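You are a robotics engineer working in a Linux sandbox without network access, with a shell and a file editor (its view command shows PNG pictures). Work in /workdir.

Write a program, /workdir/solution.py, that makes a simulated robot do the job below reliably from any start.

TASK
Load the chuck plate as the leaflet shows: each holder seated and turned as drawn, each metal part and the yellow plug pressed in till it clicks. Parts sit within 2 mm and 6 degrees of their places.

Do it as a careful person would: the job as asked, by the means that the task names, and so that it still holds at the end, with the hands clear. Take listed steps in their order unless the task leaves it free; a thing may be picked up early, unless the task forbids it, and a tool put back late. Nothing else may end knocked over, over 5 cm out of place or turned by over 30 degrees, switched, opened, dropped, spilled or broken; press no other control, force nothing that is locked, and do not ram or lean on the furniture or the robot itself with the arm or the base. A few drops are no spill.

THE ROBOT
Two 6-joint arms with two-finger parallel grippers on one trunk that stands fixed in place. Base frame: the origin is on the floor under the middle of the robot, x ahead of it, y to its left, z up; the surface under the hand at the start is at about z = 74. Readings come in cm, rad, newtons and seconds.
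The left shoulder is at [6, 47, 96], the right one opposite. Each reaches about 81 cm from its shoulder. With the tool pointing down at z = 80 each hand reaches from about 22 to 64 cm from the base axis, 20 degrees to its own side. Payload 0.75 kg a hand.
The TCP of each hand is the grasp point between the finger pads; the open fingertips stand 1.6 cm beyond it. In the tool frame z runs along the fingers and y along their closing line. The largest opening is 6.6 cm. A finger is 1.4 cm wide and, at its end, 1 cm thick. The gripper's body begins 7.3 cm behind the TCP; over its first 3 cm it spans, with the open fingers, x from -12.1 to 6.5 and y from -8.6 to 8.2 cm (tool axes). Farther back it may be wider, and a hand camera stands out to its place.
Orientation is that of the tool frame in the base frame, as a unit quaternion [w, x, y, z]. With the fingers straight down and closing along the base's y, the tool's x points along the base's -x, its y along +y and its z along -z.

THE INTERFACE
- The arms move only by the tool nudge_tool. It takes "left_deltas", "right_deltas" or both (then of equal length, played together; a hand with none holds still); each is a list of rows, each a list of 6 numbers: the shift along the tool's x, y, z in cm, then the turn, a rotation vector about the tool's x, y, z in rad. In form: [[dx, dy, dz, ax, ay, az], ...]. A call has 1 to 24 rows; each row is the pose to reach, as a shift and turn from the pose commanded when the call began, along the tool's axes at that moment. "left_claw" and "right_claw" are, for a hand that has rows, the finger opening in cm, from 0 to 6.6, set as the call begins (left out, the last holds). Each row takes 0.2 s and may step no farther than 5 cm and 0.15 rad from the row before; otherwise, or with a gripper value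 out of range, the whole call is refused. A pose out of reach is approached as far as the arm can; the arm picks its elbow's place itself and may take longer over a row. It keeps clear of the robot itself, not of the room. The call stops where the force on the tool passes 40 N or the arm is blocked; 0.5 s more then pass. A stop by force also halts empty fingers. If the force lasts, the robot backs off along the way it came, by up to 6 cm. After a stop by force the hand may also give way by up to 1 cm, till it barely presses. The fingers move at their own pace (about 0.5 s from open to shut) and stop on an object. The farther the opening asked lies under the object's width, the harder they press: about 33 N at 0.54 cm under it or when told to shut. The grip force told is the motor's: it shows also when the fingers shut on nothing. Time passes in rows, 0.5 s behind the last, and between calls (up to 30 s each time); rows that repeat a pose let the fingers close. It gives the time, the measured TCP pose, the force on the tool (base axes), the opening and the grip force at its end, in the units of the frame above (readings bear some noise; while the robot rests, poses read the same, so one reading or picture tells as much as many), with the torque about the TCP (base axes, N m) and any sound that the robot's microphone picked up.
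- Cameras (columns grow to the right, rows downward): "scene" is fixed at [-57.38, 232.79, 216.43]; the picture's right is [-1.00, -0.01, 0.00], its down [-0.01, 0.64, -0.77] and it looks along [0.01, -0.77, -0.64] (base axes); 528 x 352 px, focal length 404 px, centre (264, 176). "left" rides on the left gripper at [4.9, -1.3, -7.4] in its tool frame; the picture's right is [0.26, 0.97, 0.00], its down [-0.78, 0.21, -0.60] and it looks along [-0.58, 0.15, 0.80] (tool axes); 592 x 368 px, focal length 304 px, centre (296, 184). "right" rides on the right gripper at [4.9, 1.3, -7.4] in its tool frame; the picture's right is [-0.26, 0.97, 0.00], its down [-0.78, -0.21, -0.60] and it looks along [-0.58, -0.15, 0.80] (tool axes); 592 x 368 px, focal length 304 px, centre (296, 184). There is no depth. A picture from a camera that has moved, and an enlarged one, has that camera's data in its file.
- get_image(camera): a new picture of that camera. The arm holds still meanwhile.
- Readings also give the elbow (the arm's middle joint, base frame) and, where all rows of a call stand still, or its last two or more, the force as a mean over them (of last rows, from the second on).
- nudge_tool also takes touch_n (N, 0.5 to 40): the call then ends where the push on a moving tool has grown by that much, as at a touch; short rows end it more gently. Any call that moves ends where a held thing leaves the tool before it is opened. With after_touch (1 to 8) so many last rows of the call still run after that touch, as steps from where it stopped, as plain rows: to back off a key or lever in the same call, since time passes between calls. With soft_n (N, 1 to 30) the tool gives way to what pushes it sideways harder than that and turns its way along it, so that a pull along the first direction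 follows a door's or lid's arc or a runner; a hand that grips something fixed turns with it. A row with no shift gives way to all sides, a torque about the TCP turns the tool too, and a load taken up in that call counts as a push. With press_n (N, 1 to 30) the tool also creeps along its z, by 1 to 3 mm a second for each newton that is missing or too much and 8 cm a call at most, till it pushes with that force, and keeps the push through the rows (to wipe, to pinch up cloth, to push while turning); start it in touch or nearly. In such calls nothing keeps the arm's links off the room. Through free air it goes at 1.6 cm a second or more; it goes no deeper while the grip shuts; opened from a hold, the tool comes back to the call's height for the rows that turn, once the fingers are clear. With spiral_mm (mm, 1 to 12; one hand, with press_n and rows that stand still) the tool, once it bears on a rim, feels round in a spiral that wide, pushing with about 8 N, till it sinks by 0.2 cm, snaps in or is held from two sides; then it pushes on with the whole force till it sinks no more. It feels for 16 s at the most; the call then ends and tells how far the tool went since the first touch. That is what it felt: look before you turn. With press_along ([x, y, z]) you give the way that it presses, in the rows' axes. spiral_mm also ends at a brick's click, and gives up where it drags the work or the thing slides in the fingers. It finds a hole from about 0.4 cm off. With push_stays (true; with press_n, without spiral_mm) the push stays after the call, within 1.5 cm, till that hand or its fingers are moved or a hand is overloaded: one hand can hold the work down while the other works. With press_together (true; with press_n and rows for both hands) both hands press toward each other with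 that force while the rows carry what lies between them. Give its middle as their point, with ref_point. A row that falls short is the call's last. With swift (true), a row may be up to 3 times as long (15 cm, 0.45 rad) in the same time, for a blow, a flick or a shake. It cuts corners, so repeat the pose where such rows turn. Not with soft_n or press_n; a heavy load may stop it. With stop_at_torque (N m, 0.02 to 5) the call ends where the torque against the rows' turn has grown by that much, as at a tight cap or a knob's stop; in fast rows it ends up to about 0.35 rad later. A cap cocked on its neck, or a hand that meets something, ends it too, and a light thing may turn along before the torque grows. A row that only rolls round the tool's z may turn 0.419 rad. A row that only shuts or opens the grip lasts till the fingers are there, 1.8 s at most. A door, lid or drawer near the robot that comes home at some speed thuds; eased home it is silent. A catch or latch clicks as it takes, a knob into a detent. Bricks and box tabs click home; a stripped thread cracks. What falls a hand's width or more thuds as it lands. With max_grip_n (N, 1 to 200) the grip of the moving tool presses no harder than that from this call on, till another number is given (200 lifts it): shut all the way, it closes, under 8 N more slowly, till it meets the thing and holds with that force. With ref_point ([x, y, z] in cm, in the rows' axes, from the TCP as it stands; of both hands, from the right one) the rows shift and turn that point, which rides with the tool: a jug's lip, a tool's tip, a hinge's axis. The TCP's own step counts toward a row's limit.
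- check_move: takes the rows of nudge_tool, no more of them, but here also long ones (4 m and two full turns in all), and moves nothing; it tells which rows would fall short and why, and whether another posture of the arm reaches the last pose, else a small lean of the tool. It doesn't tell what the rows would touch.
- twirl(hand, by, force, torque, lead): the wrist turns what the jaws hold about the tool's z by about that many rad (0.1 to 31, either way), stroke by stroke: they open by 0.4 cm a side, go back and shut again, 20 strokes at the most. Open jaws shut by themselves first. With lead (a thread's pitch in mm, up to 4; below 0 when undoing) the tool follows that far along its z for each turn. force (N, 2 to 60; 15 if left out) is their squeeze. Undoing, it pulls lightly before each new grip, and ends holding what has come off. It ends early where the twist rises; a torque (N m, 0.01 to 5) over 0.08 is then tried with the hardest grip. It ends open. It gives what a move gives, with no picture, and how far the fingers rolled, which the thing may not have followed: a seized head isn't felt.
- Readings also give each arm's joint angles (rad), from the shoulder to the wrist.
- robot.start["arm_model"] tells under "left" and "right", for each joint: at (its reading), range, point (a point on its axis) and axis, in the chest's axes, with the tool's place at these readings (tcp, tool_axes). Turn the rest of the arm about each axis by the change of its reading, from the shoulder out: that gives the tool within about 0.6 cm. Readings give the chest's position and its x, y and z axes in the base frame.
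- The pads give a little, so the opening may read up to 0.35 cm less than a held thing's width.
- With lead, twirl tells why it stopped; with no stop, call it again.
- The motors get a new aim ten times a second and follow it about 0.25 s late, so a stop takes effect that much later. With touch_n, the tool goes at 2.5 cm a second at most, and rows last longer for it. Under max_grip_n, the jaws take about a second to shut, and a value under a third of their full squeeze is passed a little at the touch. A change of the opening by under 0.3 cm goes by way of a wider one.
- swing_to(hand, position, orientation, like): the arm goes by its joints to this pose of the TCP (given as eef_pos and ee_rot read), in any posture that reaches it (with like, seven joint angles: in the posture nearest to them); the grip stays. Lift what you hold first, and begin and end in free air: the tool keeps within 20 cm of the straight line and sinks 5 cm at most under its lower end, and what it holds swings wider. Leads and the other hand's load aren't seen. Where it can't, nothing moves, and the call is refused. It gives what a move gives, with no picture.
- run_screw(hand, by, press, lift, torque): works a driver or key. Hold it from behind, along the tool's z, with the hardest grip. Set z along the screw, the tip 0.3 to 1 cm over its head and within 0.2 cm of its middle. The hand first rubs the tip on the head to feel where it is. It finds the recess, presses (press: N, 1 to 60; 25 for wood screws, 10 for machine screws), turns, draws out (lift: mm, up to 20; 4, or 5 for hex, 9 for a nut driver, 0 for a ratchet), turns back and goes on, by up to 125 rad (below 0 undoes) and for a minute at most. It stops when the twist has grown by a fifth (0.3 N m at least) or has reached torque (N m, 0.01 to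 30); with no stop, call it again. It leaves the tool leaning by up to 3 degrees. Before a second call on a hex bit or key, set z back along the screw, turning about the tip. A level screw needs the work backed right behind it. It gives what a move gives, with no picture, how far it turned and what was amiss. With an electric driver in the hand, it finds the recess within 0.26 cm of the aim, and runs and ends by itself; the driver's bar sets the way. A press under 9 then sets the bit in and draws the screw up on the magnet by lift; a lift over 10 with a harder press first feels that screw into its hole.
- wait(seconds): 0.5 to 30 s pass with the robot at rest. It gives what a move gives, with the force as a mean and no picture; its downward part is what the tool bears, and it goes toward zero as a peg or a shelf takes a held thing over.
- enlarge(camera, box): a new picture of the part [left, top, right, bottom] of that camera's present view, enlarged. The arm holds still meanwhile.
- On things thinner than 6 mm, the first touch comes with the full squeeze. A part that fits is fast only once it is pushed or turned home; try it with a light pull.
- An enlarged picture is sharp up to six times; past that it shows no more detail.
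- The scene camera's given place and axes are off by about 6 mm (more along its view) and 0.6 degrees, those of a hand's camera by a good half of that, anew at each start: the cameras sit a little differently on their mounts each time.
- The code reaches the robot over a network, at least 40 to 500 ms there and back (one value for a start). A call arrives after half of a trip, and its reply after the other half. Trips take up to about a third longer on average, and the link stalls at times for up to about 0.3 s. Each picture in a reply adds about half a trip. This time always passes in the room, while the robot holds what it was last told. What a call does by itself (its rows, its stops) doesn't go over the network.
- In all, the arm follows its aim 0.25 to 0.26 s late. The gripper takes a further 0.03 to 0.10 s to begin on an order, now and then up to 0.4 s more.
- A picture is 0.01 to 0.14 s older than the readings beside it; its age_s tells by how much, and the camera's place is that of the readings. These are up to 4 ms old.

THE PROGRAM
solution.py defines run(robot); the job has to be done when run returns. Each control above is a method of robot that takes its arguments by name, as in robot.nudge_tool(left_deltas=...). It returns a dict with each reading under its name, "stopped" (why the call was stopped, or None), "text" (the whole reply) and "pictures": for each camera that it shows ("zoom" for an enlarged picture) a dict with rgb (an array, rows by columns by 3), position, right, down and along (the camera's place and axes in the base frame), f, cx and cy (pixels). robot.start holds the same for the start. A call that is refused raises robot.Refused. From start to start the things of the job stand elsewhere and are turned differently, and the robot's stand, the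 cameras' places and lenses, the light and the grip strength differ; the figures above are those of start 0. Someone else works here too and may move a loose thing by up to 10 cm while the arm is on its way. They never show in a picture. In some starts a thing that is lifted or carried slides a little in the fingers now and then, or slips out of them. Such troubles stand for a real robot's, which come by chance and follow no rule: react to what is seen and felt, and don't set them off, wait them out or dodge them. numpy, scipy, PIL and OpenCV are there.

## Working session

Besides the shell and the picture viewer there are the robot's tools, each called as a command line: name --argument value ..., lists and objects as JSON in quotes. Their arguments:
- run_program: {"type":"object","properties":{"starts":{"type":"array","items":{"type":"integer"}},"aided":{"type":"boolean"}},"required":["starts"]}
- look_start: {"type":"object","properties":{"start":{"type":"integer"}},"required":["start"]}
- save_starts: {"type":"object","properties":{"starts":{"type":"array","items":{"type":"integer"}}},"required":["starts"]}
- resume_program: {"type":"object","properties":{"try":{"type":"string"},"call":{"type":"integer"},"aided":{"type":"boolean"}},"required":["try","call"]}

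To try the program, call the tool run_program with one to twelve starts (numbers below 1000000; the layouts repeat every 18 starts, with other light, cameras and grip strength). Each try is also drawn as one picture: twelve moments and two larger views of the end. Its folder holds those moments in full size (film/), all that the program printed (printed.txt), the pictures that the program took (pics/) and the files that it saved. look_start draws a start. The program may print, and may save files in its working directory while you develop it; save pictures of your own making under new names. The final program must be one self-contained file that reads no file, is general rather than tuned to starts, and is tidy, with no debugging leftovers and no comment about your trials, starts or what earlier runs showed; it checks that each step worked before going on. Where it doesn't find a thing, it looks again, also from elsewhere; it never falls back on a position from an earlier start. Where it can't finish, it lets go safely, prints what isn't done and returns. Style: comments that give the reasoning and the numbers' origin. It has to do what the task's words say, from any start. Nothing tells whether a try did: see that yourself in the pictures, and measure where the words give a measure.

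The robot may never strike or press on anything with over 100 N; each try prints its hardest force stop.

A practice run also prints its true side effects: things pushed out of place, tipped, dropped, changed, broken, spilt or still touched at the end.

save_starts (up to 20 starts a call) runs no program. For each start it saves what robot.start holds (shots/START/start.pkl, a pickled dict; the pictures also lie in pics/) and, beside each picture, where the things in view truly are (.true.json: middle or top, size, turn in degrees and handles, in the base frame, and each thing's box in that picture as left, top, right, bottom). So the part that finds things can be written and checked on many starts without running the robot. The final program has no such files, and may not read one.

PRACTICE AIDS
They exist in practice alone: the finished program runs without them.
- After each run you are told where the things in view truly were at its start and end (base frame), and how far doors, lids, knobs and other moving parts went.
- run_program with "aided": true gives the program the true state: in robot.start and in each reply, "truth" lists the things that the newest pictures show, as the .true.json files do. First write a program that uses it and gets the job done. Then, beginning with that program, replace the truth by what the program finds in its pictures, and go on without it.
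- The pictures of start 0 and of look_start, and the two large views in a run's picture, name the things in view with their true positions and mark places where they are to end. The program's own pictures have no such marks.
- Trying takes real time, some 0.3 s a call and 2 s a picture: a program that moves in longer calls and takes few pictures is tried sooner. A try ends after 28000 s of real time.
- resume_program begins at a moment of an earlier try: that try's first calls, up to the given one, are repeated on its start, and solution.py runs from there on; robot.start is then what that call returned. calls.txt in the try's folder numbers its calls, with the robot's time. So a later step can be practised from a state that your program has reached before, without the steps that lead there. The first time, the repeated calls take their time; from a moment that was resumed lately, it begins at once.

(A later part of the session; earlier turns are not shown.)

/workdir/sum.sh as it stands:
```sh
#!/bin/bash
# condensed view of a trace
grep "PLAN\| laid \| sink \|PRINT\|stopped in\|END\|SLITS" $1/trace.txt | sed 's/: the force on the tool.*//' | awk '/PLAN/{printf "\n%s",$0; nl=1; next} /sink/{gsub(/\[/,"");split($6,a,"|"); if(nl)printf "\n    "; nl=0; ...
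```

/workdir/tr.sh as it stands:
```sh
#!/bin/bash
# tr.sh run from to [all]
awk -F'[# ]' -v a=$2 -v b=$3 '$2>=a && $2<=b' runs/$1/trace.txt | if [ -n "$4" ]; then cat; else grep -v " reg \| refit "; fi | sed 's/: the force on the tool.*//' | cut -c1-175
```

run_program --starts '[133,134,135,136,137,139]'

```text
start 133: the program ran to its end; ended at 758 s after 339 calls; force stops 0; side effects: none; picture: runs/049_start133/film.png
truly, at the start (base frame, cm): sprung holder middle [49.2, 25.9, 79.0], turned 125.0 degrees; sprung holder middle [60.6, 12.4, 79.0], turned -13.0 degrees; sprung holder middle [59.9, 1.4, 76.8], turned 139.0 degrees; slit block middle [52.6, -19.3, 80.1], turned 32.0 degrees; brass comb middle [43.3, -35.1, 78.3], turned -38.0 degrees; dovetail punch middle [45.3, -3.7, 78.8], turned 162.0 degrees; chuck plate middle [35.7, -5.0, 77.9], turned -90.0 degrees; chuck kit board middle [42.0, -7.0, 76.9], turned -90.0 degrees; blue parts case middle [34.0, -56.0, 74.8], turned -8.0 degrees; red parts case middle [48.0, -55.5, 74.8], turned 7.0 degrees; chuck plate leaflet middle [76.4, -8.3, 87.3], turned -93.0 degrees
truly, at the end (base frame, cm): sprung holder middle [36.5, 8.5, 80.8], turned 180.0 degrees; sprung holder middle [36.5, -0.5, 80.8], turned -90.0 degrees; sprung holder middle [36.5, -18.5, 80.8], turned 0.0 degrees; slit block middle [36.5, 8.5, 88.5], turned 0.0 degrees; brass comb middle [36.5, -0.5, 86.7], turned -90.0 degrees; dovetail punch middle [36.5, -18.5, 87.2], turned -1.0 degrees; blanking plug middle [36.5, -9.5, 80.4], turned 40.0 degrees; blue parts case middle [34.0, -56.0, 74.8], turned -8.0 degrees; red parts case middle [48.0, -55.5, 74.8], turned 7.0 degrees; brown mailer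 left inner wall middle [38.1, -67.6, 74.1], turned to 0.0 degrees (shut 90.0, open 0.0); brown mailer left wall top middle [38.1, -70.8, 74.1], turned to 0.0 degrees (shut 90.0, open 0.0); brown mailer left outer wall middle [38.1, -74.0, 74.1], turned to -0.0 degrees (shut 90.0, open 0.0); brown mailer left front ear middle [30.1, -75.0, 74.1], turned to -0.0 degrees (shut 90.0, open 0.0)
truly, parts that move: brown mailer left inner wall turns from 90 (shut) to 0 (open) degrees: 0 at the start, 0 to 0 on the way, 0 at the end; brown mailer left outer wall turns from 90 (shut) to 0 (open) degrees: -0 at the start, -0 to -0 on the way, -0 at the end; brown mailer left wall top turns from 90 (shut) to 0 (open) degrees: 0 at the start, 0 to 0 on the way, 0 at the end; brown mailer left front ear turns from 90 (shut) to 0 (open) degrees: -0 at the start, -0 to -0 on the way, -0 at the end; brown mailer left lid wing turns from 90 (shut) to 0 (open) degrees: 0 at the start, 0 to 0 on the way, 0 at the end; brown mailer left back ear turns from 90 (shut) to 0 (open) degrees: 0 at the start, 0 to 0 on the way, 0 at the end
DROP holder [13.7 30.9  4.8] [ 0.01 -0.01  1.  ]
DROP slit block [ 1.9 12.3 18.9] [-0.02  0.01  1.  ]
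the slit block has slid in the fingers
DROP brass comb [ 1.1  4.7 15.8] [-0.01 -0.01  1.  ]
the brass comb slipped out of the fingers
the brass comb has not reached its place
DROP plug [ -5.6 -31.3   2.3] [-0.01 -0.    1.  ]
The chuck plate is loaded.

start 134: the program ran to its end; ended at 1279 s after 512 calls; force stops 1, the hardest at 40 N; side effects: none; picture: runs/049_start134/film.png
truly, at the start (base frame, cm): sprung holder middle [55.6, 24.4, 79.0], turned 41.0 degrees; sprung holder middle [45.5, -1.0, 80.0], turned 177.0 degrees; sprung holder middle [58.7, -4.1, 79.0], turned 176.0 degrees; slit block middle [40.1, -40.7, 79.1], turned 151.0 degrees; brass comb middle [46.1, -9.4, 78.3], turned 85.0 degrees; dovetail punch middle [48.1, -35.7, 78.8], turned 23.0 degrees; blanking plug middle [60.7, -21.1, 76.0], turned -101.0 degrees; chuck plate middle [35.7, -5.0, 77.9], turned -90.0 degrees; chuck kit board middle [42.0, -7.0, 76.9], turned -90.0 degrees
truly, at the end (base frame, cm): sprung holder middle [36.5, 8.5, 80.8], turned 0.0 degrees; sprung holder middle [36.5, -18.5, 80.8], turned 180.0 degrees; sprung holder middle [36.5, -0.5, 80.8], turned -90.0 degrees; slit block middle [36.5, 8.5, 88.5], turned 0.0 degrees; brass comb middle [36.5, -0.5, 86.7], turned 90.0 degrees; dovetail punch middle [36.5, -18.5, 87.2], turned 0.0 degrees; blanking plug middle [36.5, -9.5, 80.4], turned 72.0 degrees; blue parts case middle [34.0, -56.0, 74.8], turned -8.0 degrees; red parts case middle [48.0, -55.5, 74.8], turned 7.0 degrees; brown mailer left inner wall middle [38.1, -67.6, 74.1], turned to 0.0 degrees (shut 90.0, open 0.0); brown mailer left wall top middle [38.1, -70.7, 74.1], turned to 0.0 degrees (shut 90.0, open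 0.0); brown mailer left front ear middle [30.1, -75.0, 74.1], turned to -0.0 degrees (shut 90.0, open 0.0); brown mailer left outer wall middle [38.1, -74.0, 74.1], turned to -0.0 degrees (shut 90.0, open 0.0)
truly, parts that move: brown mailer left inner wall turns from 90 (shut) to 0 (open) degrees: 0 at the start, 0 to 0 on the way, 0 at the end; brown mailer left wall top turns from 90 (shut) to 0 (open) degrees: 0 at the start, 0 to 0 on the way, 0 at the end; brown mailer left outer wall turns from 90 (shut) to 0 (open) degrees: -0 at the start, -0 to -0 on the way, -0 at the end; brown mailer left front ear turns from 90 (shut) to 0 (open) degrees: -0 at the start, -0 to -0 on the way, -0 at the end; brown mailer left back ear turns from 90 (shut) to 0 (open) degrees: 0 at the start, 0 to 0 on the way, 0 at the end; brown mailer left lid wing turns from 90 (shut) to 0 (open) degrees: 0 at the start, 0 to 0 on the way, 0 at the end; brown mailer back wall turns from 90 (shut) to 0 (open) degrees: -0 at the start, -0 to -0 on the way, -0 at the end
DROP holder [ 9.2  3.8 13.7] [ 0.03 -0.01  1.  ]
the holder slipped out of the fingers
the holder has not reached its place
DROP brass comb [10.2 -4.5  7.1] [0.08 0.04 1.  ]
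the brass comb slipped out of the fingers
DROP slit block [ 0.2 12.9 20.9] [-0.01 -0.    1.  ]
the slit block slipped out of the fingers
the slit block has not reached its place
solution.py:1852: RuntimeWarning: overflow encountered in exp
  + np.exp(-gaps(fingers, obstacles).min(1) / 0.11))
solution.py:1850: RuntimeWarning: overflow encountered in multiply
  costs[some] = BARRED * (np.exp(-np.minimum(gaps(rest, obstacles), pokes).min(1) / 0.55)
no clear way for the left arm
DROP plug [ 20.5 -13.2  13. ] [-0.07  0.01  1.  ]
the plug slipped out of the fingers
the plug has not reached its place
The chuck plate is loaded.

start 135: the program ran to its end; ended at 3986 s after 984 calls; force stops 3, the hardest at 40 N; side effects: load holder1 on the floor; load punch was dropped, not set down; load holder1 was dropped, not set down; picture: runs/049_start135/film.png
truly, at the start (base frame, cm): sprung holder middle [45.8, 15.2, 80.0], turned 91.0 degrees; sprung holder middle [59.9, 17.0, 79.0], turned -138.0 degrees; sprung holder middle [59.5, 3.2, 79.0], turned 70.0 degrees; slit block middle [66.1, -8.8, 76.4], turned -68.0 degrees; brass comb middle [44.0, -35.9, 75.3], turned 88.0 degrees; dovetail punch middle [48.4, -22.6, 78.8], turned 18.0 degrees; chuck plate middle [35.7, 0.0, 77.9], turned -90.0 degrees; chuck kit board middle [42.0, -2.0, 76.9], turned -90.0 degrees; blue parts case middle [34.0, -51.0, 74.8], turned -8.0 degrees; red parts case middle [48.0, -50.5, 74.8], turned 7.0 degrees
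truly, at the end (base frame, cm): sprung holder middle [36.5, 13.5, 80.8], turned 0.0 degrees; sprung holder middle [35.8, 122.1, 2.5], turned 173.0 degrees; sprung holder middle [36.5, -13.5, 80.8], turned 0.0 degrees; slit block middle [36.5, 13.5, 88.5], turned 180.0 degrees; brass comb middle [43.9, -35.9, 75.3], turned 130.0 degrees; dovetail punch middle [36.5, -13.5, 87.2], turned 180.0 degrees; blanking plug middle [36.5, -4.5, 80.4], turned -124.0 degrees; blue parts case middle [34.0, -51.0, 74.8], turned -8.0 degrees; red parts case middle [48.0, -50.5, 74.8], turned 7.0 degrees; brown mailer left inner wall middle [38.1, -62.6, 74.1], turned to 0.0 degrees (shut 90.0, open 0.0); brown mailer left wall top middle [38.1, -65.8, 74.1], turned to 0.0 degrees (shut 90.0, open 0.0); brown mailer left front ear middle [30.1, -70.0, 74.1], turned to -0.0 degrees (shut 90.0, open 0.0); brown mailer left outer wall middle [38.1, -69.0, 74.1], turned to -0.0 degrees (shut 90.0, open 0.0); brown mailer left back ear middle [46.1, -70.0, 74.1], turned to 0.0 degrees (shut 90.0, open 0.0)
truly, parts that move: brown mailer left inner wall turns from 90 (shut) to 0 (open) degrees: 0 at the start, 0 to 0 on the way, 0 at the end; brown mailer left outer wall turns from 90 (shut) to 0 (open) degrees: -0 at the start, -0 to -0 on the way, -0 at the end; brown mailer left back ear turns from 90 (shut) to 0 (open) degrees: 0 at the start, 0 to 0 on the way, 0 at the end; brown mailer left wall top turns from 90 (shut) to 0 (open) degrees: 0 at the start, 0 to 0 on the way, 0 at the end; brown mailer left front ear turns from 90 (shut) to 0 (open) degrees: -0 at the start, -0 to -0 on the way, -0 at the end; brown mailer left lid wing turns from 90 (shut) to 0 (open) degrees: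 0 at the start, 0 to 0 on the way, 0 at the end; brown mailer back wall turns from 90 (shut) to 0 (open) degrees: -0 at the start, -0 to -0 on the way, -0 at the end; brown mailer front wall turns from 90 (shut) to 0 (open) degrees: -0 at the start, -0 to -0 on the way, -0 at the end
DROP holder [ 5.2 14.7 15.2] [-0.    0.01  1.  ]
the holder slipped out of the fingers
the holder has not reached its place
the holder slipped out of the fingers
the holder has not reached its place
the left arm: stopped in row 5 (left hand): the force on the tool passed its limit at 40 N (the readings are from after the stop); the commanded pose is now the measured one
the holder slipped out of the fingers
the holder has not reached its place
the slit block is not where it was
DROP slit block [ 19.5 -31.4  11.8] [ 0.62 -0.18 -0.76]
the slit block slipped out of the fingers
the slit block has not reached its place
the slit block has slid in the fingers
DROP dovetail punch [  9.1 -24.1  21.7] [-0.01 -0.    1.  ]
the dovetail punch slipped out of the fingers
the dovetail punch has not reached its place
the dovetail punch slipped out of the fingers
the dovetail punch has not reached its place
Not done: the holder at chuck 2, the brass comb at chuck 2

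start 136: the program ran to its end; ended at 2559 s after 1287 calls; force stops 0; side effects: none; picture: runs/049_start136/film.png
truly, at the start (base frame, cm): sprung holder middle [58.4, 22.3, 79.0], turned 65.0 degrees; sprung holder middle [49.5, 3.9, 79.0], turned 180.0 degrees; sprung holder middle [65.2, -29.1, 79.0], turned -132.0 degrees; slit block middle [52.0, -34.7, 80.1], turned -124.0 degrees; brass comb middle [67.1, -21.5, 75.3], turned -174.0 degrees; dovetail punch middle [32.5, -40.9, 78.8], turned -58.0 degrees; blanking plug middle [38.4, -31.9, 77.0], turned 109.0 degrees; chuck plate middle [40.7, -10.0, 77.9], turned -90.0 degrees; chuck kit board middle [47.0, -12.0, 76.9], turned -90.0 degrees
truly, at the end (base frame, cm): sprung holder middle [41.4, 3.5, 80.8], turned 0.0 degrees; sprung holder middle [41.4, -5.6, 80.8], turned -91.0 degrees; sprung holder middle [41.4, -23.6, 80.8], turned 180.0 degrees; slit block middle [41.4, 3.5, 88.5], turned -180.0 degrees; brass comb middle [41.4, -5.6, 86.7], turned -91.0 degrees; dovetail punch middle [41.4, -23.6, 87.2], turned 0.0 degrees; blanking plug middle [41.4, -14.6, 80.4], turned -90.0 degrees; blue parts case middle [39.0, -61.0, 74.8], turned -8.0 degrees; red parts case middle [53.0, -60.5, 74.8], turned 7.0 degrees; brown mailer left inner wall middle [43.1, -72.6, 74.1], turned to 0.0 degrees (shut 90.0, open 0.0)
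truly, parts that move: brown mailer left inner wall turns from 90 (shut) to 0 (open) degrees: 0 at the start, 0 to 0 on the way, 0 at the end; brown mailer left front ear turns from 90 (shut) to 0 (open) degrees: -0 at the start, -0 to -0 on the way, -0 at the end; brown mailer left lid wing turns from 90 (shut) to 0 (open) degrees: 0 at the start, 0 to 0 on the way, 0 at the end; brown mailer front wall turns from 90 (shut) to 0 (open) degrees: -0 at the start, -0 to -0 on the way, -0 at the end; brown mailer left back ear turns from 90 (shut) to 0 (open) degrees: 0 at the start, 0 to 0 on the way, 0 at the end; brown mailer left outer wall turns from 90 (shut) to 0 (open) degrees: -0 at the start, -0 to -0 on the way, -0 at the end; brown mailer tuck flap turns from 90 (shut) to 0 (open) degrees: -0 at the start, -0 to -0 on the way, -0 at the end; brown mailer lid turns from 90 (shut) to 0 (open) degrees: -0 at the start, -0 to -0 on the way, -0 at the end
DROP holder [ 9.  13.8  8.8] [-0.69 -0.07  0.72]
DROP brass comb [ 26.3 -31.4   2.6] [ 0.99 -0.1  -0.06]
the brass comb slipped out of the fingers
DROP slit block [ 1.1 13.6 18.4] [ 0.   -0.01  1.  ]
the slit block slipped out of the fingers
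the slit block has not reached its place
DROP dovetail punch [  0.8 -13.4  17.4] [-0. -0.  1.]
the dovetail punch slipped out of the fingers
the dovetail punch has not reached its place
the dovetail punch has not gone home
the dovetail punch has not gone home
the dovetail punch has not gone home
the dovetail punch has not gone home
the dovetail punch has not gone home
the dovetail punch has not gone home
the dovetail punch has not gone home
the dovetail punch has not gone home
the dovetail punch has not gone home
the dovetail punch has not gone home
the dovetail punch has not gone home
the dovetail punch has not gone home
the dovetail punch has not gone home
the dovetail punch has not gone home
the dovetail punch has not gone home
the dovetail punch has not gone home
the dovetail punch has not gone home
the dovetail punch has not gone home
the dovetail punch has not gone home
the dovetail punch has not gone home
the dovetail punch has not gone home
the dovetail punch has not gone home
the dovetail punch has not gone home
the dovetail punch has not gone home
the dovetail punch has not gone home
the dovetail punch has not gone home
DROP plug [ -2.3 -21.8   6.1] [-0.    0.02  1.  ]
the plug slipped out of the fingers
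Not done: the dovetail punch at chuck 4

start 137: the program ran to its end; ended at 1194 s after 487 calls; force stops 0; side effects: none; picture: runs/049_start137/film.png
truly, at the start (base frame, cm): sprung holder middle [45.5, -5.5, 77.8], turned 170.0 degrees; sprung holder middle [59.0, -6.8, 79.0], turned 122.0 degrees; sprung holder middle [55.0, 25.0, 79.0], turned 165.0 degrees; slit block middle [45.8, -21.7, 80.1], turned -9.0 degrees; brass comb middle [61.9, -28.2, 75.3], turned -147.0 degrees; dovetail punch middle [44.1, -33.1, 78.8], turned 88.0 degrees; blanking plug middle [49.5, -10.9, 77.0], turned 103.0 degrees; chuck plate middle [35.7, -5.0, 77.9], turned -90.0 degrees; chuck kit board middle [42.0, -7.0, 76.9], turned -90.0 degrees
truly, at the end (base frame, cm): sprung holder middle [36.5, -0.6, 80.8], turned -90.0 degrees; sprung holder middle [36.5, -18.5, 80.8], turned 0.0 degrees; sprung holder middle [36.5, 8.5, 80.8], turned -180.0 degrees; slit block middle [36.5, 8.5, 88.5], turned 180.0 degrees; brass comb middle [36.5, -0.6, 86.7], turned -90.0 degrees; dovetail punch middle [36.5, -18.5, 87.2], turned 180.0 degrees; blanking plug middle [36.5, -9.5, 80.4], turned -104.0 degrees; blue parts case middle [34.0, -56.0, 74.8], turned -8.0 degrees; red parts case middle [48.0, -55.5, 74.8], turned 7.0 degrees; brown mailer left inner wall middle [38.1, -67.6, 74.1], turned to 0.0 degrees (shut 90.0, open 0.0); brown mailer left wall top middle [38.1, -70.8, 74.1], turned to 0.0 degrees (shut 90.0, open 0.0); brown mailer left outer wall middle [38.1, -74.0, 74.1], turned to -0.0 degrees (shut 90.0, open 0.0); brown mailer left front ear middle [30.1, -75.0, 74.1], turned to -0.0 degrees (shut 90.0, open 0.0)
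truly, parts that move: brown mailer left inner wall turns from 90 (shut) to 0 (open) degrees: 0 at the start, 0 to 0 on the way, 0 at the end; brown mailer left wall top turns from 90 (shut) to 0 (open) degrees: 0 at the start, 0 to 0 on the way, 0 at the end; brown mailer left outer wall turns from 90 (shut) to 0 (open) degrees: -0 at the start, -0 to -0 on the way, -0 at the end; brown mailer left front ear turns from 90 (shut) to 0 (open) degrees: -0 at the start, -0 to -0 on the way, -0 at the end; brown mailer left back ear turns from 90 (shut) to 0 (open) degrees: 0 at the start, 0 to 0 on the way, 0 at the end; brown mailer left lid wing turns from 90 (shut) to 0 (open) degrees: 0 at the start, 0 to 0 on the way, 0 at the end; brown mailer lid turns from 90 (shut) to 0 (open) degrees: -0 at the start, -0 to -0 on the way, -0 at the end; brown mailer tuck flap turns from 90 (shut) to 0 (open) degrees: -0 at the start, -0 to -0 on the way, -0 at the end
DROP holder [19.3 29.9  5.8] [ 0.02 -0.    1.  ]
the holder has slid in the fingers
DROP brass comb [ 18.4 -25.9   1.7] [ 0.21 -0.98  0.04]
the slit block slipped out of the fingers
DROP slit block [ 10.1 -17.2  11.8] [-0.   -0.01  1.  ]
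the slit block slipped out of the fingers
the slit block has not reached its place
DROP plug [13.7 -5.8  6. ] [ 0.02 -0.    1.  ]
the plug slipped out of the fingers
the plug is not where it was
The chuck plate is loaded.

start 139: the program ran to its end; ended at 817 s after 366 calls; force stops 0; side effects: none; picture: runs/049_start139/film.png
truly, at the start (base frame, cm): sprung holder middle [49.5, 20.8, 79.0], turned -47.0 degrees; sprung holder middle [44.6, 2.0, 78.9], turned -180.0 degrees; sprung holder middle [59.4, -9.8, 79.0], turned 73.0 degrees; slit block middle [53.5, -25.7, 80.1], turned -157.0 degrees; brass comb middle [38.0, -31.6, 78.3], turned -103.0 degrees; dovetail punch middle [28.0, -40.5, 78.8], turned -149.0 degrees; blanking plug middle [52.9, -41.3, 77.0], turned 10.0 degrees; chuck plate middle [35.7, -10.0, 77.9], turned -90.0 degrees; chuck kit board middle [42.0, -12.0, 76.9], turned -90.0 degrees; blue parts case middle [34.0, -61.0, 74.8], turned -8.0 degrees; red parts case middle [48.0, -60.5, 74.8], turned 7.0 degrees
truly, at the end (base frame, cm): sprung holder middle [36.5, 3.5, 80.8], turned 0.0 degrees; sprung holder middle [36.5, -5.5, 80.8], turned -90.0 degrees; sprung holder middle [36.5, -23.5, 80.8], turned 180.0 degrees; slit block middle [36.5, 3.5, 88.5], turned -180.0 degrees; brass comb middle [36.5, -5.5, 86.7], turned -90.0 degrees; dovetail punch middle [36.5, -23.5, 87.2], turned 180.0 degrees; blanking plug middle [36.5, -14.5, 80.4], turned -165.0 degrees; blue parts case middle [34.0, -61.0, 74.8], turned -8.0 degrees; red parts case middle [48.0, -60.5, 74.8], turned 7.0 degrees; brown mailer left inner wall middle [38.1, -72.6, 74.1], turned to 0.0 degrees (shut 90.0, open 0.0)
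truly, parts that move: brown mailer left inner wall turns from 90 (shut) to 0 (open) degrees: 0 at the start, 0 to 0 on the way, 0 at the end; brown mailer left wall top turns from 90 (shut) to 0 (open) degrees: 0 at the start, 0 to 0 on the way, 0 at the end; brown mailer left outer wall turns from 90 (shut) to 0 (open) degrees: -0 at the start, -0 to -0 on the way, -0 at the end; brown mailer left back ear turns from 90 (shut) to 0 (open) degrees: 0 at the start, 0 to 0 on the way, 0 at the end; brown mailer left lid wing turns from 90 (shut) to 0 (open) degrees: 0 at the start, 0 to 0 on the way, 0 at the end; brown mailer left front ear turns from 90 (shut) to 0 (open) degrees: -0 at the start, -0 to -0 on the way, -0 at the end
DROP holder [ 0.8 13.4 10.9] [ 0. -0.  1.]
the holder slipped out of the fingers
the holder has not reached its place
DROP slit block [ 17.8 -15.7  10.9] [-0. -0.  1.]
the slit block slipped out of the fingers
The chuck plate is loaded.
```

```bash
cd /workdir; grep -n "DROP" runs/049_start136/trace.txt; n=$(grep "DROP dove" runs/049_start136/trace.txt | cut -d' ' -f1 | tr -d '#'); ./tr.sh 049_start136 $((n-2)) $((n+50)) | cut -c1-200; echo ======; ./sum.sh runs/049_start135 | head -60
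```

```text
224:#118 PRINT DROP holder [ 9.  13.8  8.8] [-0.69 -0.07  0.72]
323:#168 PRINT DROP brass comb [ 26.3 -31.4   2.6] [ 0.99 -0.1  -0.06]
482:#253 PRINT DROP slit block [ 1.1 13.6 18.4] [ 0.   -0.01  1.  ]
655:#346 PRINT DROP dovetail punch [  0.8 -13.4  17.4] [-0. -0.  1.]
2500:#1229 PRINT DROP plug [ -2.3 -21.8   6.1] [-0.    0.02  1.  ]
#344 route right 2
#345    mv r 17 t873 q [0.17 1.62 1.35] off [0.00 -0.10 0.00|-0.1 -0.2 -0.1] F [-12.  -1. -10.] b0.68 w 4.87 
#346    mv r 4 t875 q [0.29 1.62 1.23] off [-0.04 0.08 0.05|0.2 -0.1 0.3] F [-9.  1. -6.] b0.74 w 4.87 
#346 PRINT DROP dovetail punch [  0.8 -13.4  17.4] [-0. -0.  1.]
#347    mv r 1 t876 q [0.29 1.61 1.23] off [0.21 0.06 0.33|0.3 -0.4 -0.1] F [-9.  1. -2.] b0.74 w 6.47 
#348    mv r 1 t878 q [0.29 1.61 1.23] off [0.13 -0.02 0.14|0.1 -0.4 -0.2] F [-3. -1.  1.] b0.74 w 4.07 
#348 PRINT the dovetail punch slipped out of the fingers
#348 PRINT the dovetail punch has not reached its place
#348 route right 1
#349    mv r 6 t883 q [0.33 1.36 1.62] off [-0.15 0.04 -0.14|-0.3 0.3 0.3] F [-13.   1.  -4.] b0.54 w 4.07 
#350 route right 1
#351    mv r 13 t889 q [0.4  1.52 1.83] off [-0.12 -0.10 -0.10|-0.1 0.3 -0.4] F [-0. -0.  3.] b0.53 w 4.07 
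#353 route right 1
#354    mv r 12 t896 q [0.58 1.14 1.79] off [-0.09 -0.03 -0.07|0.1 0.1 -0.0] F [-15.   0.  -1.] b0.63 w 4.07 
#355    mv r 12 t899 q [0.78 0.73 1.76] off [-0.12 -0.04 -0.05|-0.1 0.1 0.2] F [-20.  -0.  -4.] b0.71 w 4.07 
#356 route right 1
#357    mv r 11 t905 q [0.82 0.83 1.71] off [-0.04 -0.02 -0.07|0.0 -0.0 0.0] F [ 2. -1.  4.] b0.72 w 4.07 
#358 STOCK [('plug', -2.3, -21.9, 2.2, 1.0), ('unch', 0.7, -13.4, 12.3, 1.0)] missing []
#358 CHECKPOINT cpu 269
#358 PLAN unch 4.6 [r4.9 10>10 b0.79>0.79 e1.55>1.55@1,-14]
#358 route right 1
#359    mv r 12 t914 q [0.6  1.13 1.59] off [-0.04 -0.01 0.12|0.1 -0.2 0.1] F [19.  0.  1.] b0.65 w 6.60 
#360    mv r 12 t917 q [0.42 1.4  1.48] off [-0.05 0.00 0.10|0.1 -0.0 -0.3] F [15. -0.  1.] b0.57 w 6.60 
#362    mv r 9 t920 q [0.43 1.5  1.36] off [0.01 -0.01 -0.06|-0.1 0.1 0.0] F [ 2. -1.  5.] b0.57 w 6.60 
#364    mv r 6 t922 q [0.45 1.56 1.28] off [-0.07 0.08 -0.04|0.1 0.1 -0.1] F [ 2. -1.  4.] b0.57 w 6.60 
#365   TEXT heard: snap
#365    mv r 1 t924 q [0.45 1.56 1.28] off [-0.02 -0.04 -0.04|-0.2 0.1 0.2] F [-5.  0.  0.] b0.57 w 4.87 [0. 0. 0.]
#366    mv r 3 t925 q [0.45 1.56 1.28] off [-0.05 0.01 0.01|-0.0 -0.0 0.1] F [-12.   1.   0.] b0.78 w 4.87 [0. 0. 0.]
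#366 sink -0 [-0.05 0.01 0.01|-0.0 -0.0 0.1]
#367    mv r 2 t926 q [0.46 1.55 1.29] off [-0.05 0.03 0.03|-0.1 0.1 0.2] F [-13.  -0.   1.] b0.79 w 4.87 [-0. -0. -4.]
#367 sink 4 [-0.05 0.02 0.03|-0.1 0.1 0.2]
#368    mv r 2 t927 q [0.46 1.55 1.29] off [-0.04 0.03 0.02|-0.1 0.1 0.2] F [ 7. -1.  4.] b0.79 w 4.87 [-0. -0. -8.]
#368 sink 8 [-0.04 0.02 0.02|-0.1 0.1 0.2]
#369    mv r 2 t928 q [0.45 1.56 1.28] off [-0.06 0.01 0.01|-0.0 -0.0 0.1] F [9. 0. 7.] b0.78 w 4.87 [ -0.  -0. -12.]
#369 sink 12 [-0.06 0.01 0.01|-0.0 -0.0 0.1]
#370    mv r 2 t929 q [0.45 1.56 1.28] off [-0.06 0.01 -0.00|0.1 -0.1 0.1] F [-11.   0.  10.] b0.78 w 4.87 [ -0.  -0. -16.]
#370 sink 16 [-0.06 0.01 -0.00|0.1 -0.1 0.1]
#371    mv r 2 t930 q [0.45 1.56 1.28] off [-0.06 -0.00 -0.01|0.1 -0.1 0.1] F [-0. -0. 17.] b0.78 w 4.87 [ -0.  -0. -20.]
#371 sink 20 [-0.06 -0.00 -0.01|0.1 -0.1 0.1]
#372    mv r 2 t931 q [0.45 1.56 1.28] off [-0.06 -0.00 -0.02|0.0 -0.1 0.3] F [-3.  1. 19.] b0.78 w 4.87 [ -0.  -0. -24.]
#372 sink 24 [-0.06 -0.01 -0.02|0.0 -0.1 0.3]
#373    mv r 2 t932 q [0.46 1.55 1.29] off [-0.03 0.02 -0.03|0.0 0.1 0.3] F [-9. -1. 24.] b0.79 w 4.87 [ -0.  -0. -28.]
#373 sink 28 [-0.03 0.02 -0.03|0.0 0.1 0.3]
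#375    mv r 4 t934 q [0.45 1.56 1.28] off [-0.07 0.05 0.04|0.1 -0.1 0.5] F [  8.   1. -11.] b0.78 w 4.87 [0. 0. 0.]
#375 sink -0 [-0.07 0.05 0.04|0.1 -0.1 0.5]
#376    mv r 2 t935 q [0.45 1.56 1.29] off [-0.06 0.03 0.04|-0.1 0.0 0.5] F [-11.   1.  -0.] b0.78 w 4.87 [-0. -0. -4.]
#376 sink 4 [-0.07 0.03 0.04|-0.1 0.0 0.5]
#377    mv r 2 t936 q [0.45 1.56 1.29] off [-0.04 0.02 0.03|0.0 0.0 0.4] F [6. 0. 6.] b0.78 w 4.87 [-0. -0. -8.]
#377 sink 8 [-0.04 0.02 0.03|0.0 0.0 0.4]
#378    mv r 2 t937 q [0.45 1.56 1.28] off [-0.03 0.01 0.02|0.1 0.0 0.3] F [-8.  0.  5.] b0.78 w 4.87 [ -0.  -0. -12.]
#378 sink 12 [-0.03 0.01 0.02|0.1 0.0 0.3]
#379    mv r 2 t938 q [0.45 1.56 1.28] off [-0.02 0.01 0.01|0.1 0.0 0.3] F [ 0. -1. 14.] b0.78 w 4.87 [ -0.  -0. -16.]
#379 sink 16 [-0.02 0.01 0.01|0.1 0.0 0.3]
#380    mv r 2 t939 q [0.45 1.56 1.28] off [-0.02 0.01 0.01|0.1 0.0 0.3] F [-2.  0. 15.] b0.78 w 4.87 [ -0.  -0. -20.]
#380 sink 20 [-0.02 0.01 0.01|0.1 0.0 0.3]
#381    mv r 2 t940 q [0.45 1.56 1.28] off [-0.01 -0.03 -0.02|0.1 -0.1 0.3] F [-8. -0. 16.] b0.78 w 4.87 [ -0.  -0. -24.]
#381 sink 24 [-0.01 -0.03 -0.02|0.1 -0.1 0.3]
#382    mv r 2 t941 q [0.45 1.56 1.28] off [-0.00 -0.04 -0.03|0.2 -0.1 0.3] F [ 0. -1. 26.] b0.78 w 4.87 [ -0.  -0. -28.]
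#382 sink 28 [-0.00 -0.04 -0.03|0.2 -0.1 0.3]
#383 placed False [-0.01 -0.03 -0.03|0.3 0.0 0.2]
#384    mv r 2 t943 q [0.45 1.56 1.28] off [-0.03 0.01 0.03|-0.1 0.0 0.0] F [-3.  0. -0.] b0.57 w 4.87 [0. 0. 0.]
#385    mv r 1 t944 q [0.45 1.56 1.28] off [0.00 0.05 0.01|0.1 -0.1 0.2] F [8. 0. 1.] b0.57 w 6.57 [0. 0. 0.]
#386    mv r 13 t947 q [0.41 1.42 1.46] off [0.04 -0.05 0.05|-0.2 -0.2 -0.0] F [ 2. -0. -7.] b0.57 w 6.57 
#387 RESTS [  0.8  -13.54  12.15] [0.01 0.01 1.  ]
#387 PRINT the dovetail punch has not gone home
#387 PLAN unch 4.9 [r4.9 11>10 b0.71>0.71 e1.85>1.84@1,-14]
#387 route right 1
#388    mv r 20 t952 q [0.28 1.61 1.24] off [0.04 0.04 0.03|0.2 0.0 -0.2] F [15. -0. -0.] b0.52 w 6.57 
#389    mv r 20 t957 q [0.16 1.79 1.04] off [0.13 -0.03 0.04|-0.2 -0.1 0.4] F [12.  0. -1.] b0.47 w 6.57 
#391    mv r 9 t960 q [0.23 1.82 0.95] off [0.02 0.03 -0.05|0.3 -0.1 0.2] F [2. 0. 4.] b0.49 w 6.57 
#393    mv r 6 t962 q [0.28 1.84 0.88] off [-0.05 -0.02 -0.07|-0.1 0.4 -0.1] F [1. 2. 5.] b0.50 w 6.57 
#394    mv r 1 t964 q [0.28 1.85 0.87] off [-0.06 -0.01 -0.07|-0.2 -0.1 0.1] F [12.  0. -1.] b0.50 w 4.87 [0. 0. 0.]
#395    mv r 5 t966 q [0.28 1.84 0.88] off [0.06 -0.01 -0.12|-0.2 -0.2 -0.2] F [-11.  -0.   0.] b0.71 w 4.87 [0. 0. 0.]
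#395 sink -0 [0.06 -0.01 -0.12|-0.2 -0.2 -0.2]
#396    mv r 2 t967 q [0.28 1.84 0.88] off [0.04 -0.03 -0.12|-0.1 0.1 -0.1] F [ 8. -1. -5.] b0.71 w 4.87 [-0. -0. -4.]
#396 sink 4 [0.04 -0.03 -0.12|-0.1 0.1 -0.1]
======

   #43 SLITS [21.28  0.04] calls 0 z 0.0>0.0
#43 PLAN lder 4.1 [l5.0 0>0 b0.79>0.70 e1.38>1.67@1,14]
   #55 PRINT DROP holder [ 5.2 14.7 15.2] [-0.    0.01  1.  ]
   #57 PRINT the holder slipped out of the fingers
   #57 PRINT the holder has not reached its place
#68 PLAN lder 4.1 [l5.0 0>0 b0.73>0.70 e1.55>1.66@1,14]
    0:4.6 0:4.0 0:3.6 0:3.0 0:2.3 0:1.8 0:1.2 0:0.7 0:0.2 0:-0.0 0:0.2 4:-0.0 4:-0.0 8:-0.0 
#99 PLAN lder 4.8 [l5.0 20>20 b0.91>0.78 e1.14>1.50@1,4]
   #109   TEXT heard: thud stopped in row 13 (left hand): the held thing left the tool; the commanded pose is now the measured one
   #109 PRINT the holder slipped out of the fingers
   #109 PRINT the holder has not reached its place
#151 PLAN lder 9.1 [l5.0 40>40 b0.98>0.96 e1.01>1.03@1,-14]
   #165   TEXT stopped in row 7 (left hand)
   #166   TEXT stopped in row 3 (left hand)
   #167   TEXT stopped in row 5 (left hand)
   #167 PRINT the left arm: stopped in row 5 (left hand)
    0:4.6 0:4.0 0:3.6 0:2.9 0:2.4 0:2.0 0:1.5 0:1.1 0:0.6 0:0.4 0:0.2 0:0.2 4:0.2 8:0.2 
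#195 PLAN lder 22.2 [l1.6 DRAG[ 0.   0.  -2.3] 31>31 b0.77>0.74 e1.06>1.13@27,30L; l5.0 21>70 b0.91>0.76 e1.00>1.66@16,22U; l5.0 0>0 b0.81>0.82 e1.33>1.27@1,4]
#209 PLAN lder 12.4 [l5.0 20>70 b0.92>0.76 e0.97>1.66@16,22U; l5.0 0>0 b0.81>0.82 e1.33>1.27@1,4]
   #222   TEXT heard: thud, thud stopped in row 16 (left hand): the held thing left the tool; the commanded pose is now the measured one
   #222 PRINT the holder slipped out of the fingers
   #222 PRINT the holder has not reached its place
   #345 SLITS [8.72 0.18] calls 0 z 0.0>0.0
   #426 SLITS [24.46  0.13] calls 0 z 0.0>0.0
#457 PLAN lock 28.9 [r2.5 DRAG[ 0.  -1.8 -4.4] 29>29 b0.80>0.64 e0.85>1.62@28,-33L; r2.5 10>10 b0.95>0.69 e0.91>1.76@6,-26L; r2.5 40>50 b0.69>0.96 e1.79>1.08@1,14]
   #459 PRINT the slit block is not where it was
   #472 SLITS [37.4   0.01] calls 0 z -0.0>-0.0
#535 PLAN lock 37.0 [r2.5 DRAG[ 0.   1.8 -4.5] 42>42 b0.81>0.71 e0.90>1.43@34,-26L; r2.5 40>40 b0.99>0.91 e1.03>1.11@12,-8L; l2.5 40>50 b0.98>0.58 e1.06>2.12@1,14]
#549 PLAN lock 21.4 [r2.5 41>41 b0.99>0.82 e1.04>1.58@23,-34L; r2.5 9>80 b0.94>0.93 e0.76>1.35@1,14]
   #560 PRINT DROP slit block [ 19.5 -31.4  11.8] [ 0.62 -0.18 -0.76]
   #562 PRINT the slit block slipped out of the fingers
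   #562 PRINT the slit block has not reached its place
   #576 SLITS [  0.01 284.3 ] calls 0 z -0.0>0.0
#639 PLAN lock 19.8 [r4.9 20>70 b0.89>0.65 e0.90>2.01@9,-29U; r2.5 40>40 b0.60>0.98 e2.17>0.87@1,14]
    0:0.2 0:0.2 4:0.2 8:0.1 
#669 PLAN lock 7.7 [r2.5 40>40 b0.60>0.98 e2.15>0.87@1,14]
   #686 PRINT the slit block has slid in the fingers
#686 PLAN lock 6.7 [r2.5 HELD[-0.   0.5  0.7] 37>38 b0.97>0.98 e0.72>0.87@1,14]
    0:3.0 0:2.1 0:1.5 0:1.0 0:0.6 0:0.6 4:0.6 8:0.5 12:0.5 
#703 PLAN unch 4.2 [r4.9 0>0 b0.90>0.81 e1.42>1.55@1,-14]
   #713 PRINT DROP dovetail punch [  9.1 -24.1  21.7] [-0.01 -0.    1.  ]
   #715 PRINT the dovetail punch slipped out of the fingers
   #715 PRINT the dovetail punch has not reached its place
#792 PLAN unch 6.8 [r4.9 37>30 b0.65>0.74 e2.32>1.88@1,-14]
   #802   TEXT stopped in row 11 (right hand): the held thing left the tool; the commanded pose is now the measured one
   #802 PRINT the dovetail punch slipped out of the fingers
   #802 PRINT the dovetail punch has not reached its place
#886 PLAN unch 12.2 [r4.9 19>50 b0.69>0.87 e2.13>1.46@9,-23U; r4.9 0>0 b0.85>0.81 e1.59>1.55@1,-14]
    0:0.2 0:0.0 4:-0.0 8:-0.0 
#913 PLAN unch 4.2 [r4.9 1>0 b0.84>0.81 e1.60>1.55@1,-14]
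    0:2.5 0:2.0 0:1.4 0:0.8 0:0.2 0:0.1 0:0.1 4:-0.0 
#942 PLAN plug 4.9 [r2.2 21>20 b0.45>0.74 e2.16>0.96@1,-4]
    0:1.7 0:1.2 0:0.5 0:-0.1 0:-0.0 4:-0.1 8:-0.1 12:-0.2 
   #984 PRINT Not done: the holder at chuck 2, the brass comb at chuck 2
   #984 END cpu 3021 MB 754
```

```bash
cd /workdir; ./tr.sh 049_start135 209 224 | cut -c1-200; ./tr.sh 049_start135 99 110 | cut -c1-200;  ./tr.sh 049_start135 792 803 | cut -c1-200; grep STOCK runs/049_start135/trace.txt | cut -c1-260; d=$(ls -d runs/*_start98); grep -n "snap\|gone home\|PLAN plug" $d/trace.txt | cut -c1-120
```

```text
#209 UNREG left 1.00 0.00 [0.00 0.00 0.00|0.0 0.0 0.0]
#209 RESTS [27.68 30.43  1.88] [ 0.02  1.   -0.  ]
#209 CHECKPOINT cpu 188
#209 PLAN lder 12.4 [l5.0 20>70 b0.92>0.76 e0.97>1.66@16,22U; l5.0 0>0 b0.81>0.82 e1.33>1.27@1,4]
#209 route left 2
#210    mv l 4 t684 q [0.68 1.2  1.09] off [0.09 0.05 0.29|0.1 -0.5 0.4] F [16. -0. -4.] b0.69 w 6.57 
#211    mv l 20 t689 q [0.79 1.08 1.15] off [-0.10 -0.01 0.04|0.1 0.3 0.0] F [-14.  -1.   2.] b0.72 w 6.57 
#212    mv l 20 t694 q [0.89 0.96 1.2 ] off [0.01 0.02 0.01|-0.0 0.3 -0.3] F [-17.   1.   2.] b0.75 w 6.57 
#214    mv l 8 t697 q [0.95 0.95 1.15] off [0.05 -0.09 0.10|0.1 -0.3 -0.2] F [-11.   0.   3.] b0.76 w 6.57 
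#216    mv l 7 t701 q [1.   0.94 1.12] off [-0.01 0.03 -0.04|0.0 0.1 0.1] F [-15.  -0.   3.] b0.76 w 6.57 
#217    mv l 1 t703 q [0.99 0.95 1.11] off [0.03 -0.01 0.10|-0.0 -0.2 -0.2] F [22.  0. -0.] b0.76 w 4.97 [0. 0. 0.]
#218    mv l 13 t706 q [0.9  0.92 1.22] off [-0.03 0.05 0.00|0.1 0.0 0.0] F [  5.  -0. -11.] b0.92 w 4.97 
#219 route left 2
#220    mv l 13 t711 q [0.8  0.92 1.32] off [0.02 0.01 -0.06|-0.0 -0.1 0.0] F [14.  0. -9.] b0.90 w 4.97 
#221    mv l 13 t714 q [0.5  0.91 1.62] off [0.13 -0.13 0.24|-0.4 -0.5 -0.3] F [19.  0. -1.] b0.78 w 4.97 
#222   TEXT heard: thud, thud stopped in row 16 (left hand): the held thing left the tool; the commanded pose is now the measured one
#222    mv l 16 t719 q [0.56 1.29 1.42] off [0.00 0.00 0.00|0.0 0.0 0.0] F [-6.  0. -3.] b0.77 w 4.15 
#222 PRINT the holder slipped out of the fingers
#222 PRINT the holder has not reached its place
#222 route left 1
#223    mv l 15 t723 q [0.68 0.92 1.9 ] off [0.02 -0.01 0.22|0.0 -0.2 -0.3] F [-14.   0.  -4.] b0.67 w 4.15 
#224 route left 1
#99 RESTS [ 0.78 13.51  5.82] [-0.01 -0.01  1.  ]
#99 CHECKPOINT cpu 94
#99 PLAN lder 4.8 [l5.0 20>20 b0.91>0.78 e1.14>1.50@1,4]
#99 route left 2
#100    mv l 11 t318 q [0.56 1.2  1.  ] off [0.03 0.04 -0.10|-0.1 0.1 -0.2] F [-13.   0.   0.] b0.67 w 6.61 
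#101    mv l 4 t320 q [0.68 1.2  0.89] off [-0.10 -0.01 0.01|0.2 0.2 -0.2] F [1. 0. 4.] b0.70 w 6.61 
#102 UNREG left 0.96 19.71 [0.00 0.00 0.00|0.0 0.0 0.0]
#103    mv l 8 t325 q [0.76 1.15 0.84] off [0.14 -0.03 0.12|-0.0 -0.4 0.1] F [-14.   0.   1.] b0.72 w 6.61 
#104 UNREG left 0.88 13.23 [0.00 0.00 0.00|0.0 0.0 0.0]
#105    mv l 7 t328 q [0.83 1.12 0.82] off [-0.02 -0.05 0.03|0.2 -0.1 -0.0] F [-14.  -0.   4.] b0.74 w 6.61 
#106    mv l 1 t330 q [0.83 1.12 0.81] off [0.07 0.02 0.05|-0.3 0.0 -0.2] F [ 5. -0. -0.] b0.74 w 4.98 [0. 0. 0.]
#107    mv l 13 t334 q [0.75 1.05 0.95] off [0.02 -0.06 -0.08|-0.2 0.1 0.0] F [  5.   0. -12.] b0.91 w 4.98 
#108 UNREG left 0.94 18.10 [0.00 0.00 0.00|0.0 0.0 0.0]
#108 route left 2
#109   TEXT heard: thud stopped in row 13 (left hand): the held thing left the tool; the commanded pose is now the measured one
#109    mv l 13 t340 q [0.49 1.05 1.2 ] off [0.00 0.00 0.00|0.0 0.0 0.0] F [-12.   0.  -5.] b0.81 w 4.18 
#109 PRINT the holder slipped out of the fingers
#109 PRINT the holder has not reached its place
#109 route left 1
#110    mv l 14 t345 q [0.38 1.5  1.09] off [0.07 0.14 0.11|0.1 -0.1 0.2] F [15.  0. -1.] b0.58 w 4.18 
#792 STOCK [('plug', -4.3, -22.4, 2.1, 1.0), ('comb', 8.2, -36.0, 0.3, 0.01), ('unch', 5.0, -25.3, 2.7, 0.39)] missing ['holder']
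#792 CHECKPOINT cpu 2439
#792 PLAN unch 6.8 [r4.9 37>30 b0.65>0.74 e2.32>1.88@1,-14]
#792 route right 1
#793    mv r 20 t3271 q [0.16 2.44 0.28] off [0.11 -0.09 -0.07|0.1 0.1 -0.3] F [2. 0. 2.] b0.37 w 6.58 
#795    mv r 15 t3276 q [0.3  2.37 0.3 ] off [-0.01 0.07 0.04|-0.1 -0.2 -0.0] F [-6.  1.  4.] b0.42 w 6.58 
#797    mv r 7 t3279 q [0.39 2.32 0.31] off [0.02 0.02 0.01|-0.1 -0.1 -0.1] F [-6.  0.  6.] b0.45 w 6.58 
#798    mv r 1 t3281 q [0.39 2.32 0.32] off [0.07 -0.00 0.02|-0.1 -0.2 -0.1] F [ 5.  1. -2.] b0.45 w 4.87 [0. 0. 0.]
#799    mv r 18 t3286 q [0.27 2.32 0.26] off [0.01 -0.20 0.08|-0.4 -0.2 0.0] F [  3.   2. -11.] b0.63 w 4.87 
#800    mv r 18 t3291 q [0.19 2.3  0.25] off [0.09 0.20 0.19|0.4 -0.2 0.0] F [  5.  -1. -12.] b0.62 w 4.87 
#801 route right 2
#802   TEXT stopped in row 11 (right hand): the held thing left the tool; the commanded pose is now the measured one
#802    mv r 20 t3295 q [0.17 2.22 0.36] off [0.00 0.00 0.00|0.0 0.0 0.0] F [3. 1. 1.] b0.64 w 4.08 
#802 PRINT the dovetail punch slipped out of the fingers
#802 PRINT the dovetail punch has not reached its place
#802 route right 1
#803    mv r 13 t3299 q [0.38 1.58 1.61] off [-0.11 -0.26 -0.39|-0.3 0.6 0.1] F [-10.  -0.  -1.] b0.54 w 4.08 
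#43 STOCK [('plug', -4.3, -22.5, 2.1, 1.0), ('comb', 8.3, -36.0, 0.3, 0.01), ('unch', 12.8, -22.6, 3.9, 1.0), ('lder', 23.8, 3.2, 4.0, 1.0), ('lder', 10.1, 15.2, 5.0, 1.0), ('lder', 24.2, 17.0, 4.0, 1.0), ('lock', 30.5, -8.8, 1.5, 0.0)] missing []
#68 STOCK [('plug', -4.3, -22.5, 2.1, 1.0), ('comb', 8.3, -36.0, 0.3, 0.01), ('unch', 12.8, -22.6, 3.9, 1.0), ('lder', 23.9, 3.2, 4.0, 1.0), ('lder', 24.3, 17.0, 4.0, 1.0), ('lock', 30.5, -8.9, 1.4, -0.0), ('lder', 5.3, 14.9, 6.6, 1.0)] missing []
#151 STOCK [('plug', -4.3, -22.4, 2.1, 1.0), ('comb', 8.4, -35.9, 0.3, 0.01), ('unch', 12.8, -22.7, 3.8, 1.0), ('lder', 23.8, 3.2, 4.0, 1.0), ('lock', 30.5, -8.8, 1.5, 0.0), ('lder', 36.4, 36.0, 1.8, -0.01)] missing []
#299 STOCK [('plug', -4.3, -22.4, 2.1, 1.0), ('comb', 8.4, -35.9, 0.3, 0.0), ('unch', 12.7, -22.6, 3.8, 1.0), ('lock', 30.5, -8.9, 1.5, 0.0)] missing ['holder']
#379 STOCK [('plug', -4.3, -22.4, 2.1, 1.0), ('comb', 8.4, -35.9, 0.3, 0.01), ('unch', 12.8, -22.6, 3.8, 1.0), ('lock', 30.5, -8.8, 1.4, 0.0)] missing ['holder']
#457 STOCK [('plug', -4.3, -22.4, 2.1, 1.0), ('comb', 8.4, -35.9, 0.3, 0.01), ('unch', 12.7, -22.6, 3.8, 1.0), ('lock', 30.5, -8.8, 1.5, 0.01)] missing ['holder']
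#535 STOCK [('plug', -4.3, -22.4, 2.1, 1.0), ('comb', 8.4, -35.9, 0.3, 0.02), ('unch', 12.8, -22.6, 3.8, 1.0), ('lock', 29.2, -1.7, 1.5, -0.0)] missing ['holder']
#639 STOCK [('plug', -4.3, -22.4, 2.1, 1.0), ('comb', 8.2, -36.0, 0.3, 0.0), ('unch', 12.7, -22.6, 3.8, 1.0), ('lock', 18.0, -39.2, 0.4, 0.01)] missing ['holder']
#792 STOCK [('plug', -4.3, -22.4, 2.1, 1.0), ('comb', 8.2, -36.0, 0.3, 0.01), ('unch', 5.0, -25.3, 2.7, 0.39)] missing ['holder']
#886 STOCK [('plug', -4.3, -22.4, 2.1, 1.0), ('comb', 8.2, -36.0, 0.3, 0.01), ('unch', 5.5, -26.5, 2.5, 0.36)] missing ['holder']
401:#209   TEXT heard: snap
560:#294   TEXT heard: snap
621:#323   TEXT heard: snap
634:#328 PLAN plug 12.3 [r2.2 11>10 b0.80>0.67 e0.77>1.34@1,-4]
656:#338 PLAN plug 10.4 [r2.2 HELD[0.3 0.2 1.2] 5>7 b0.81>0.69 e0.52>1.23@1,-4]
718:#370 PRINT the plug has not gone home
719:#370 PLAN plug 8.0 [r2.2 1>0 b0.65>0.65 e1.42>1.41@1,-4]
741:#380   TEXT heard: snap
```

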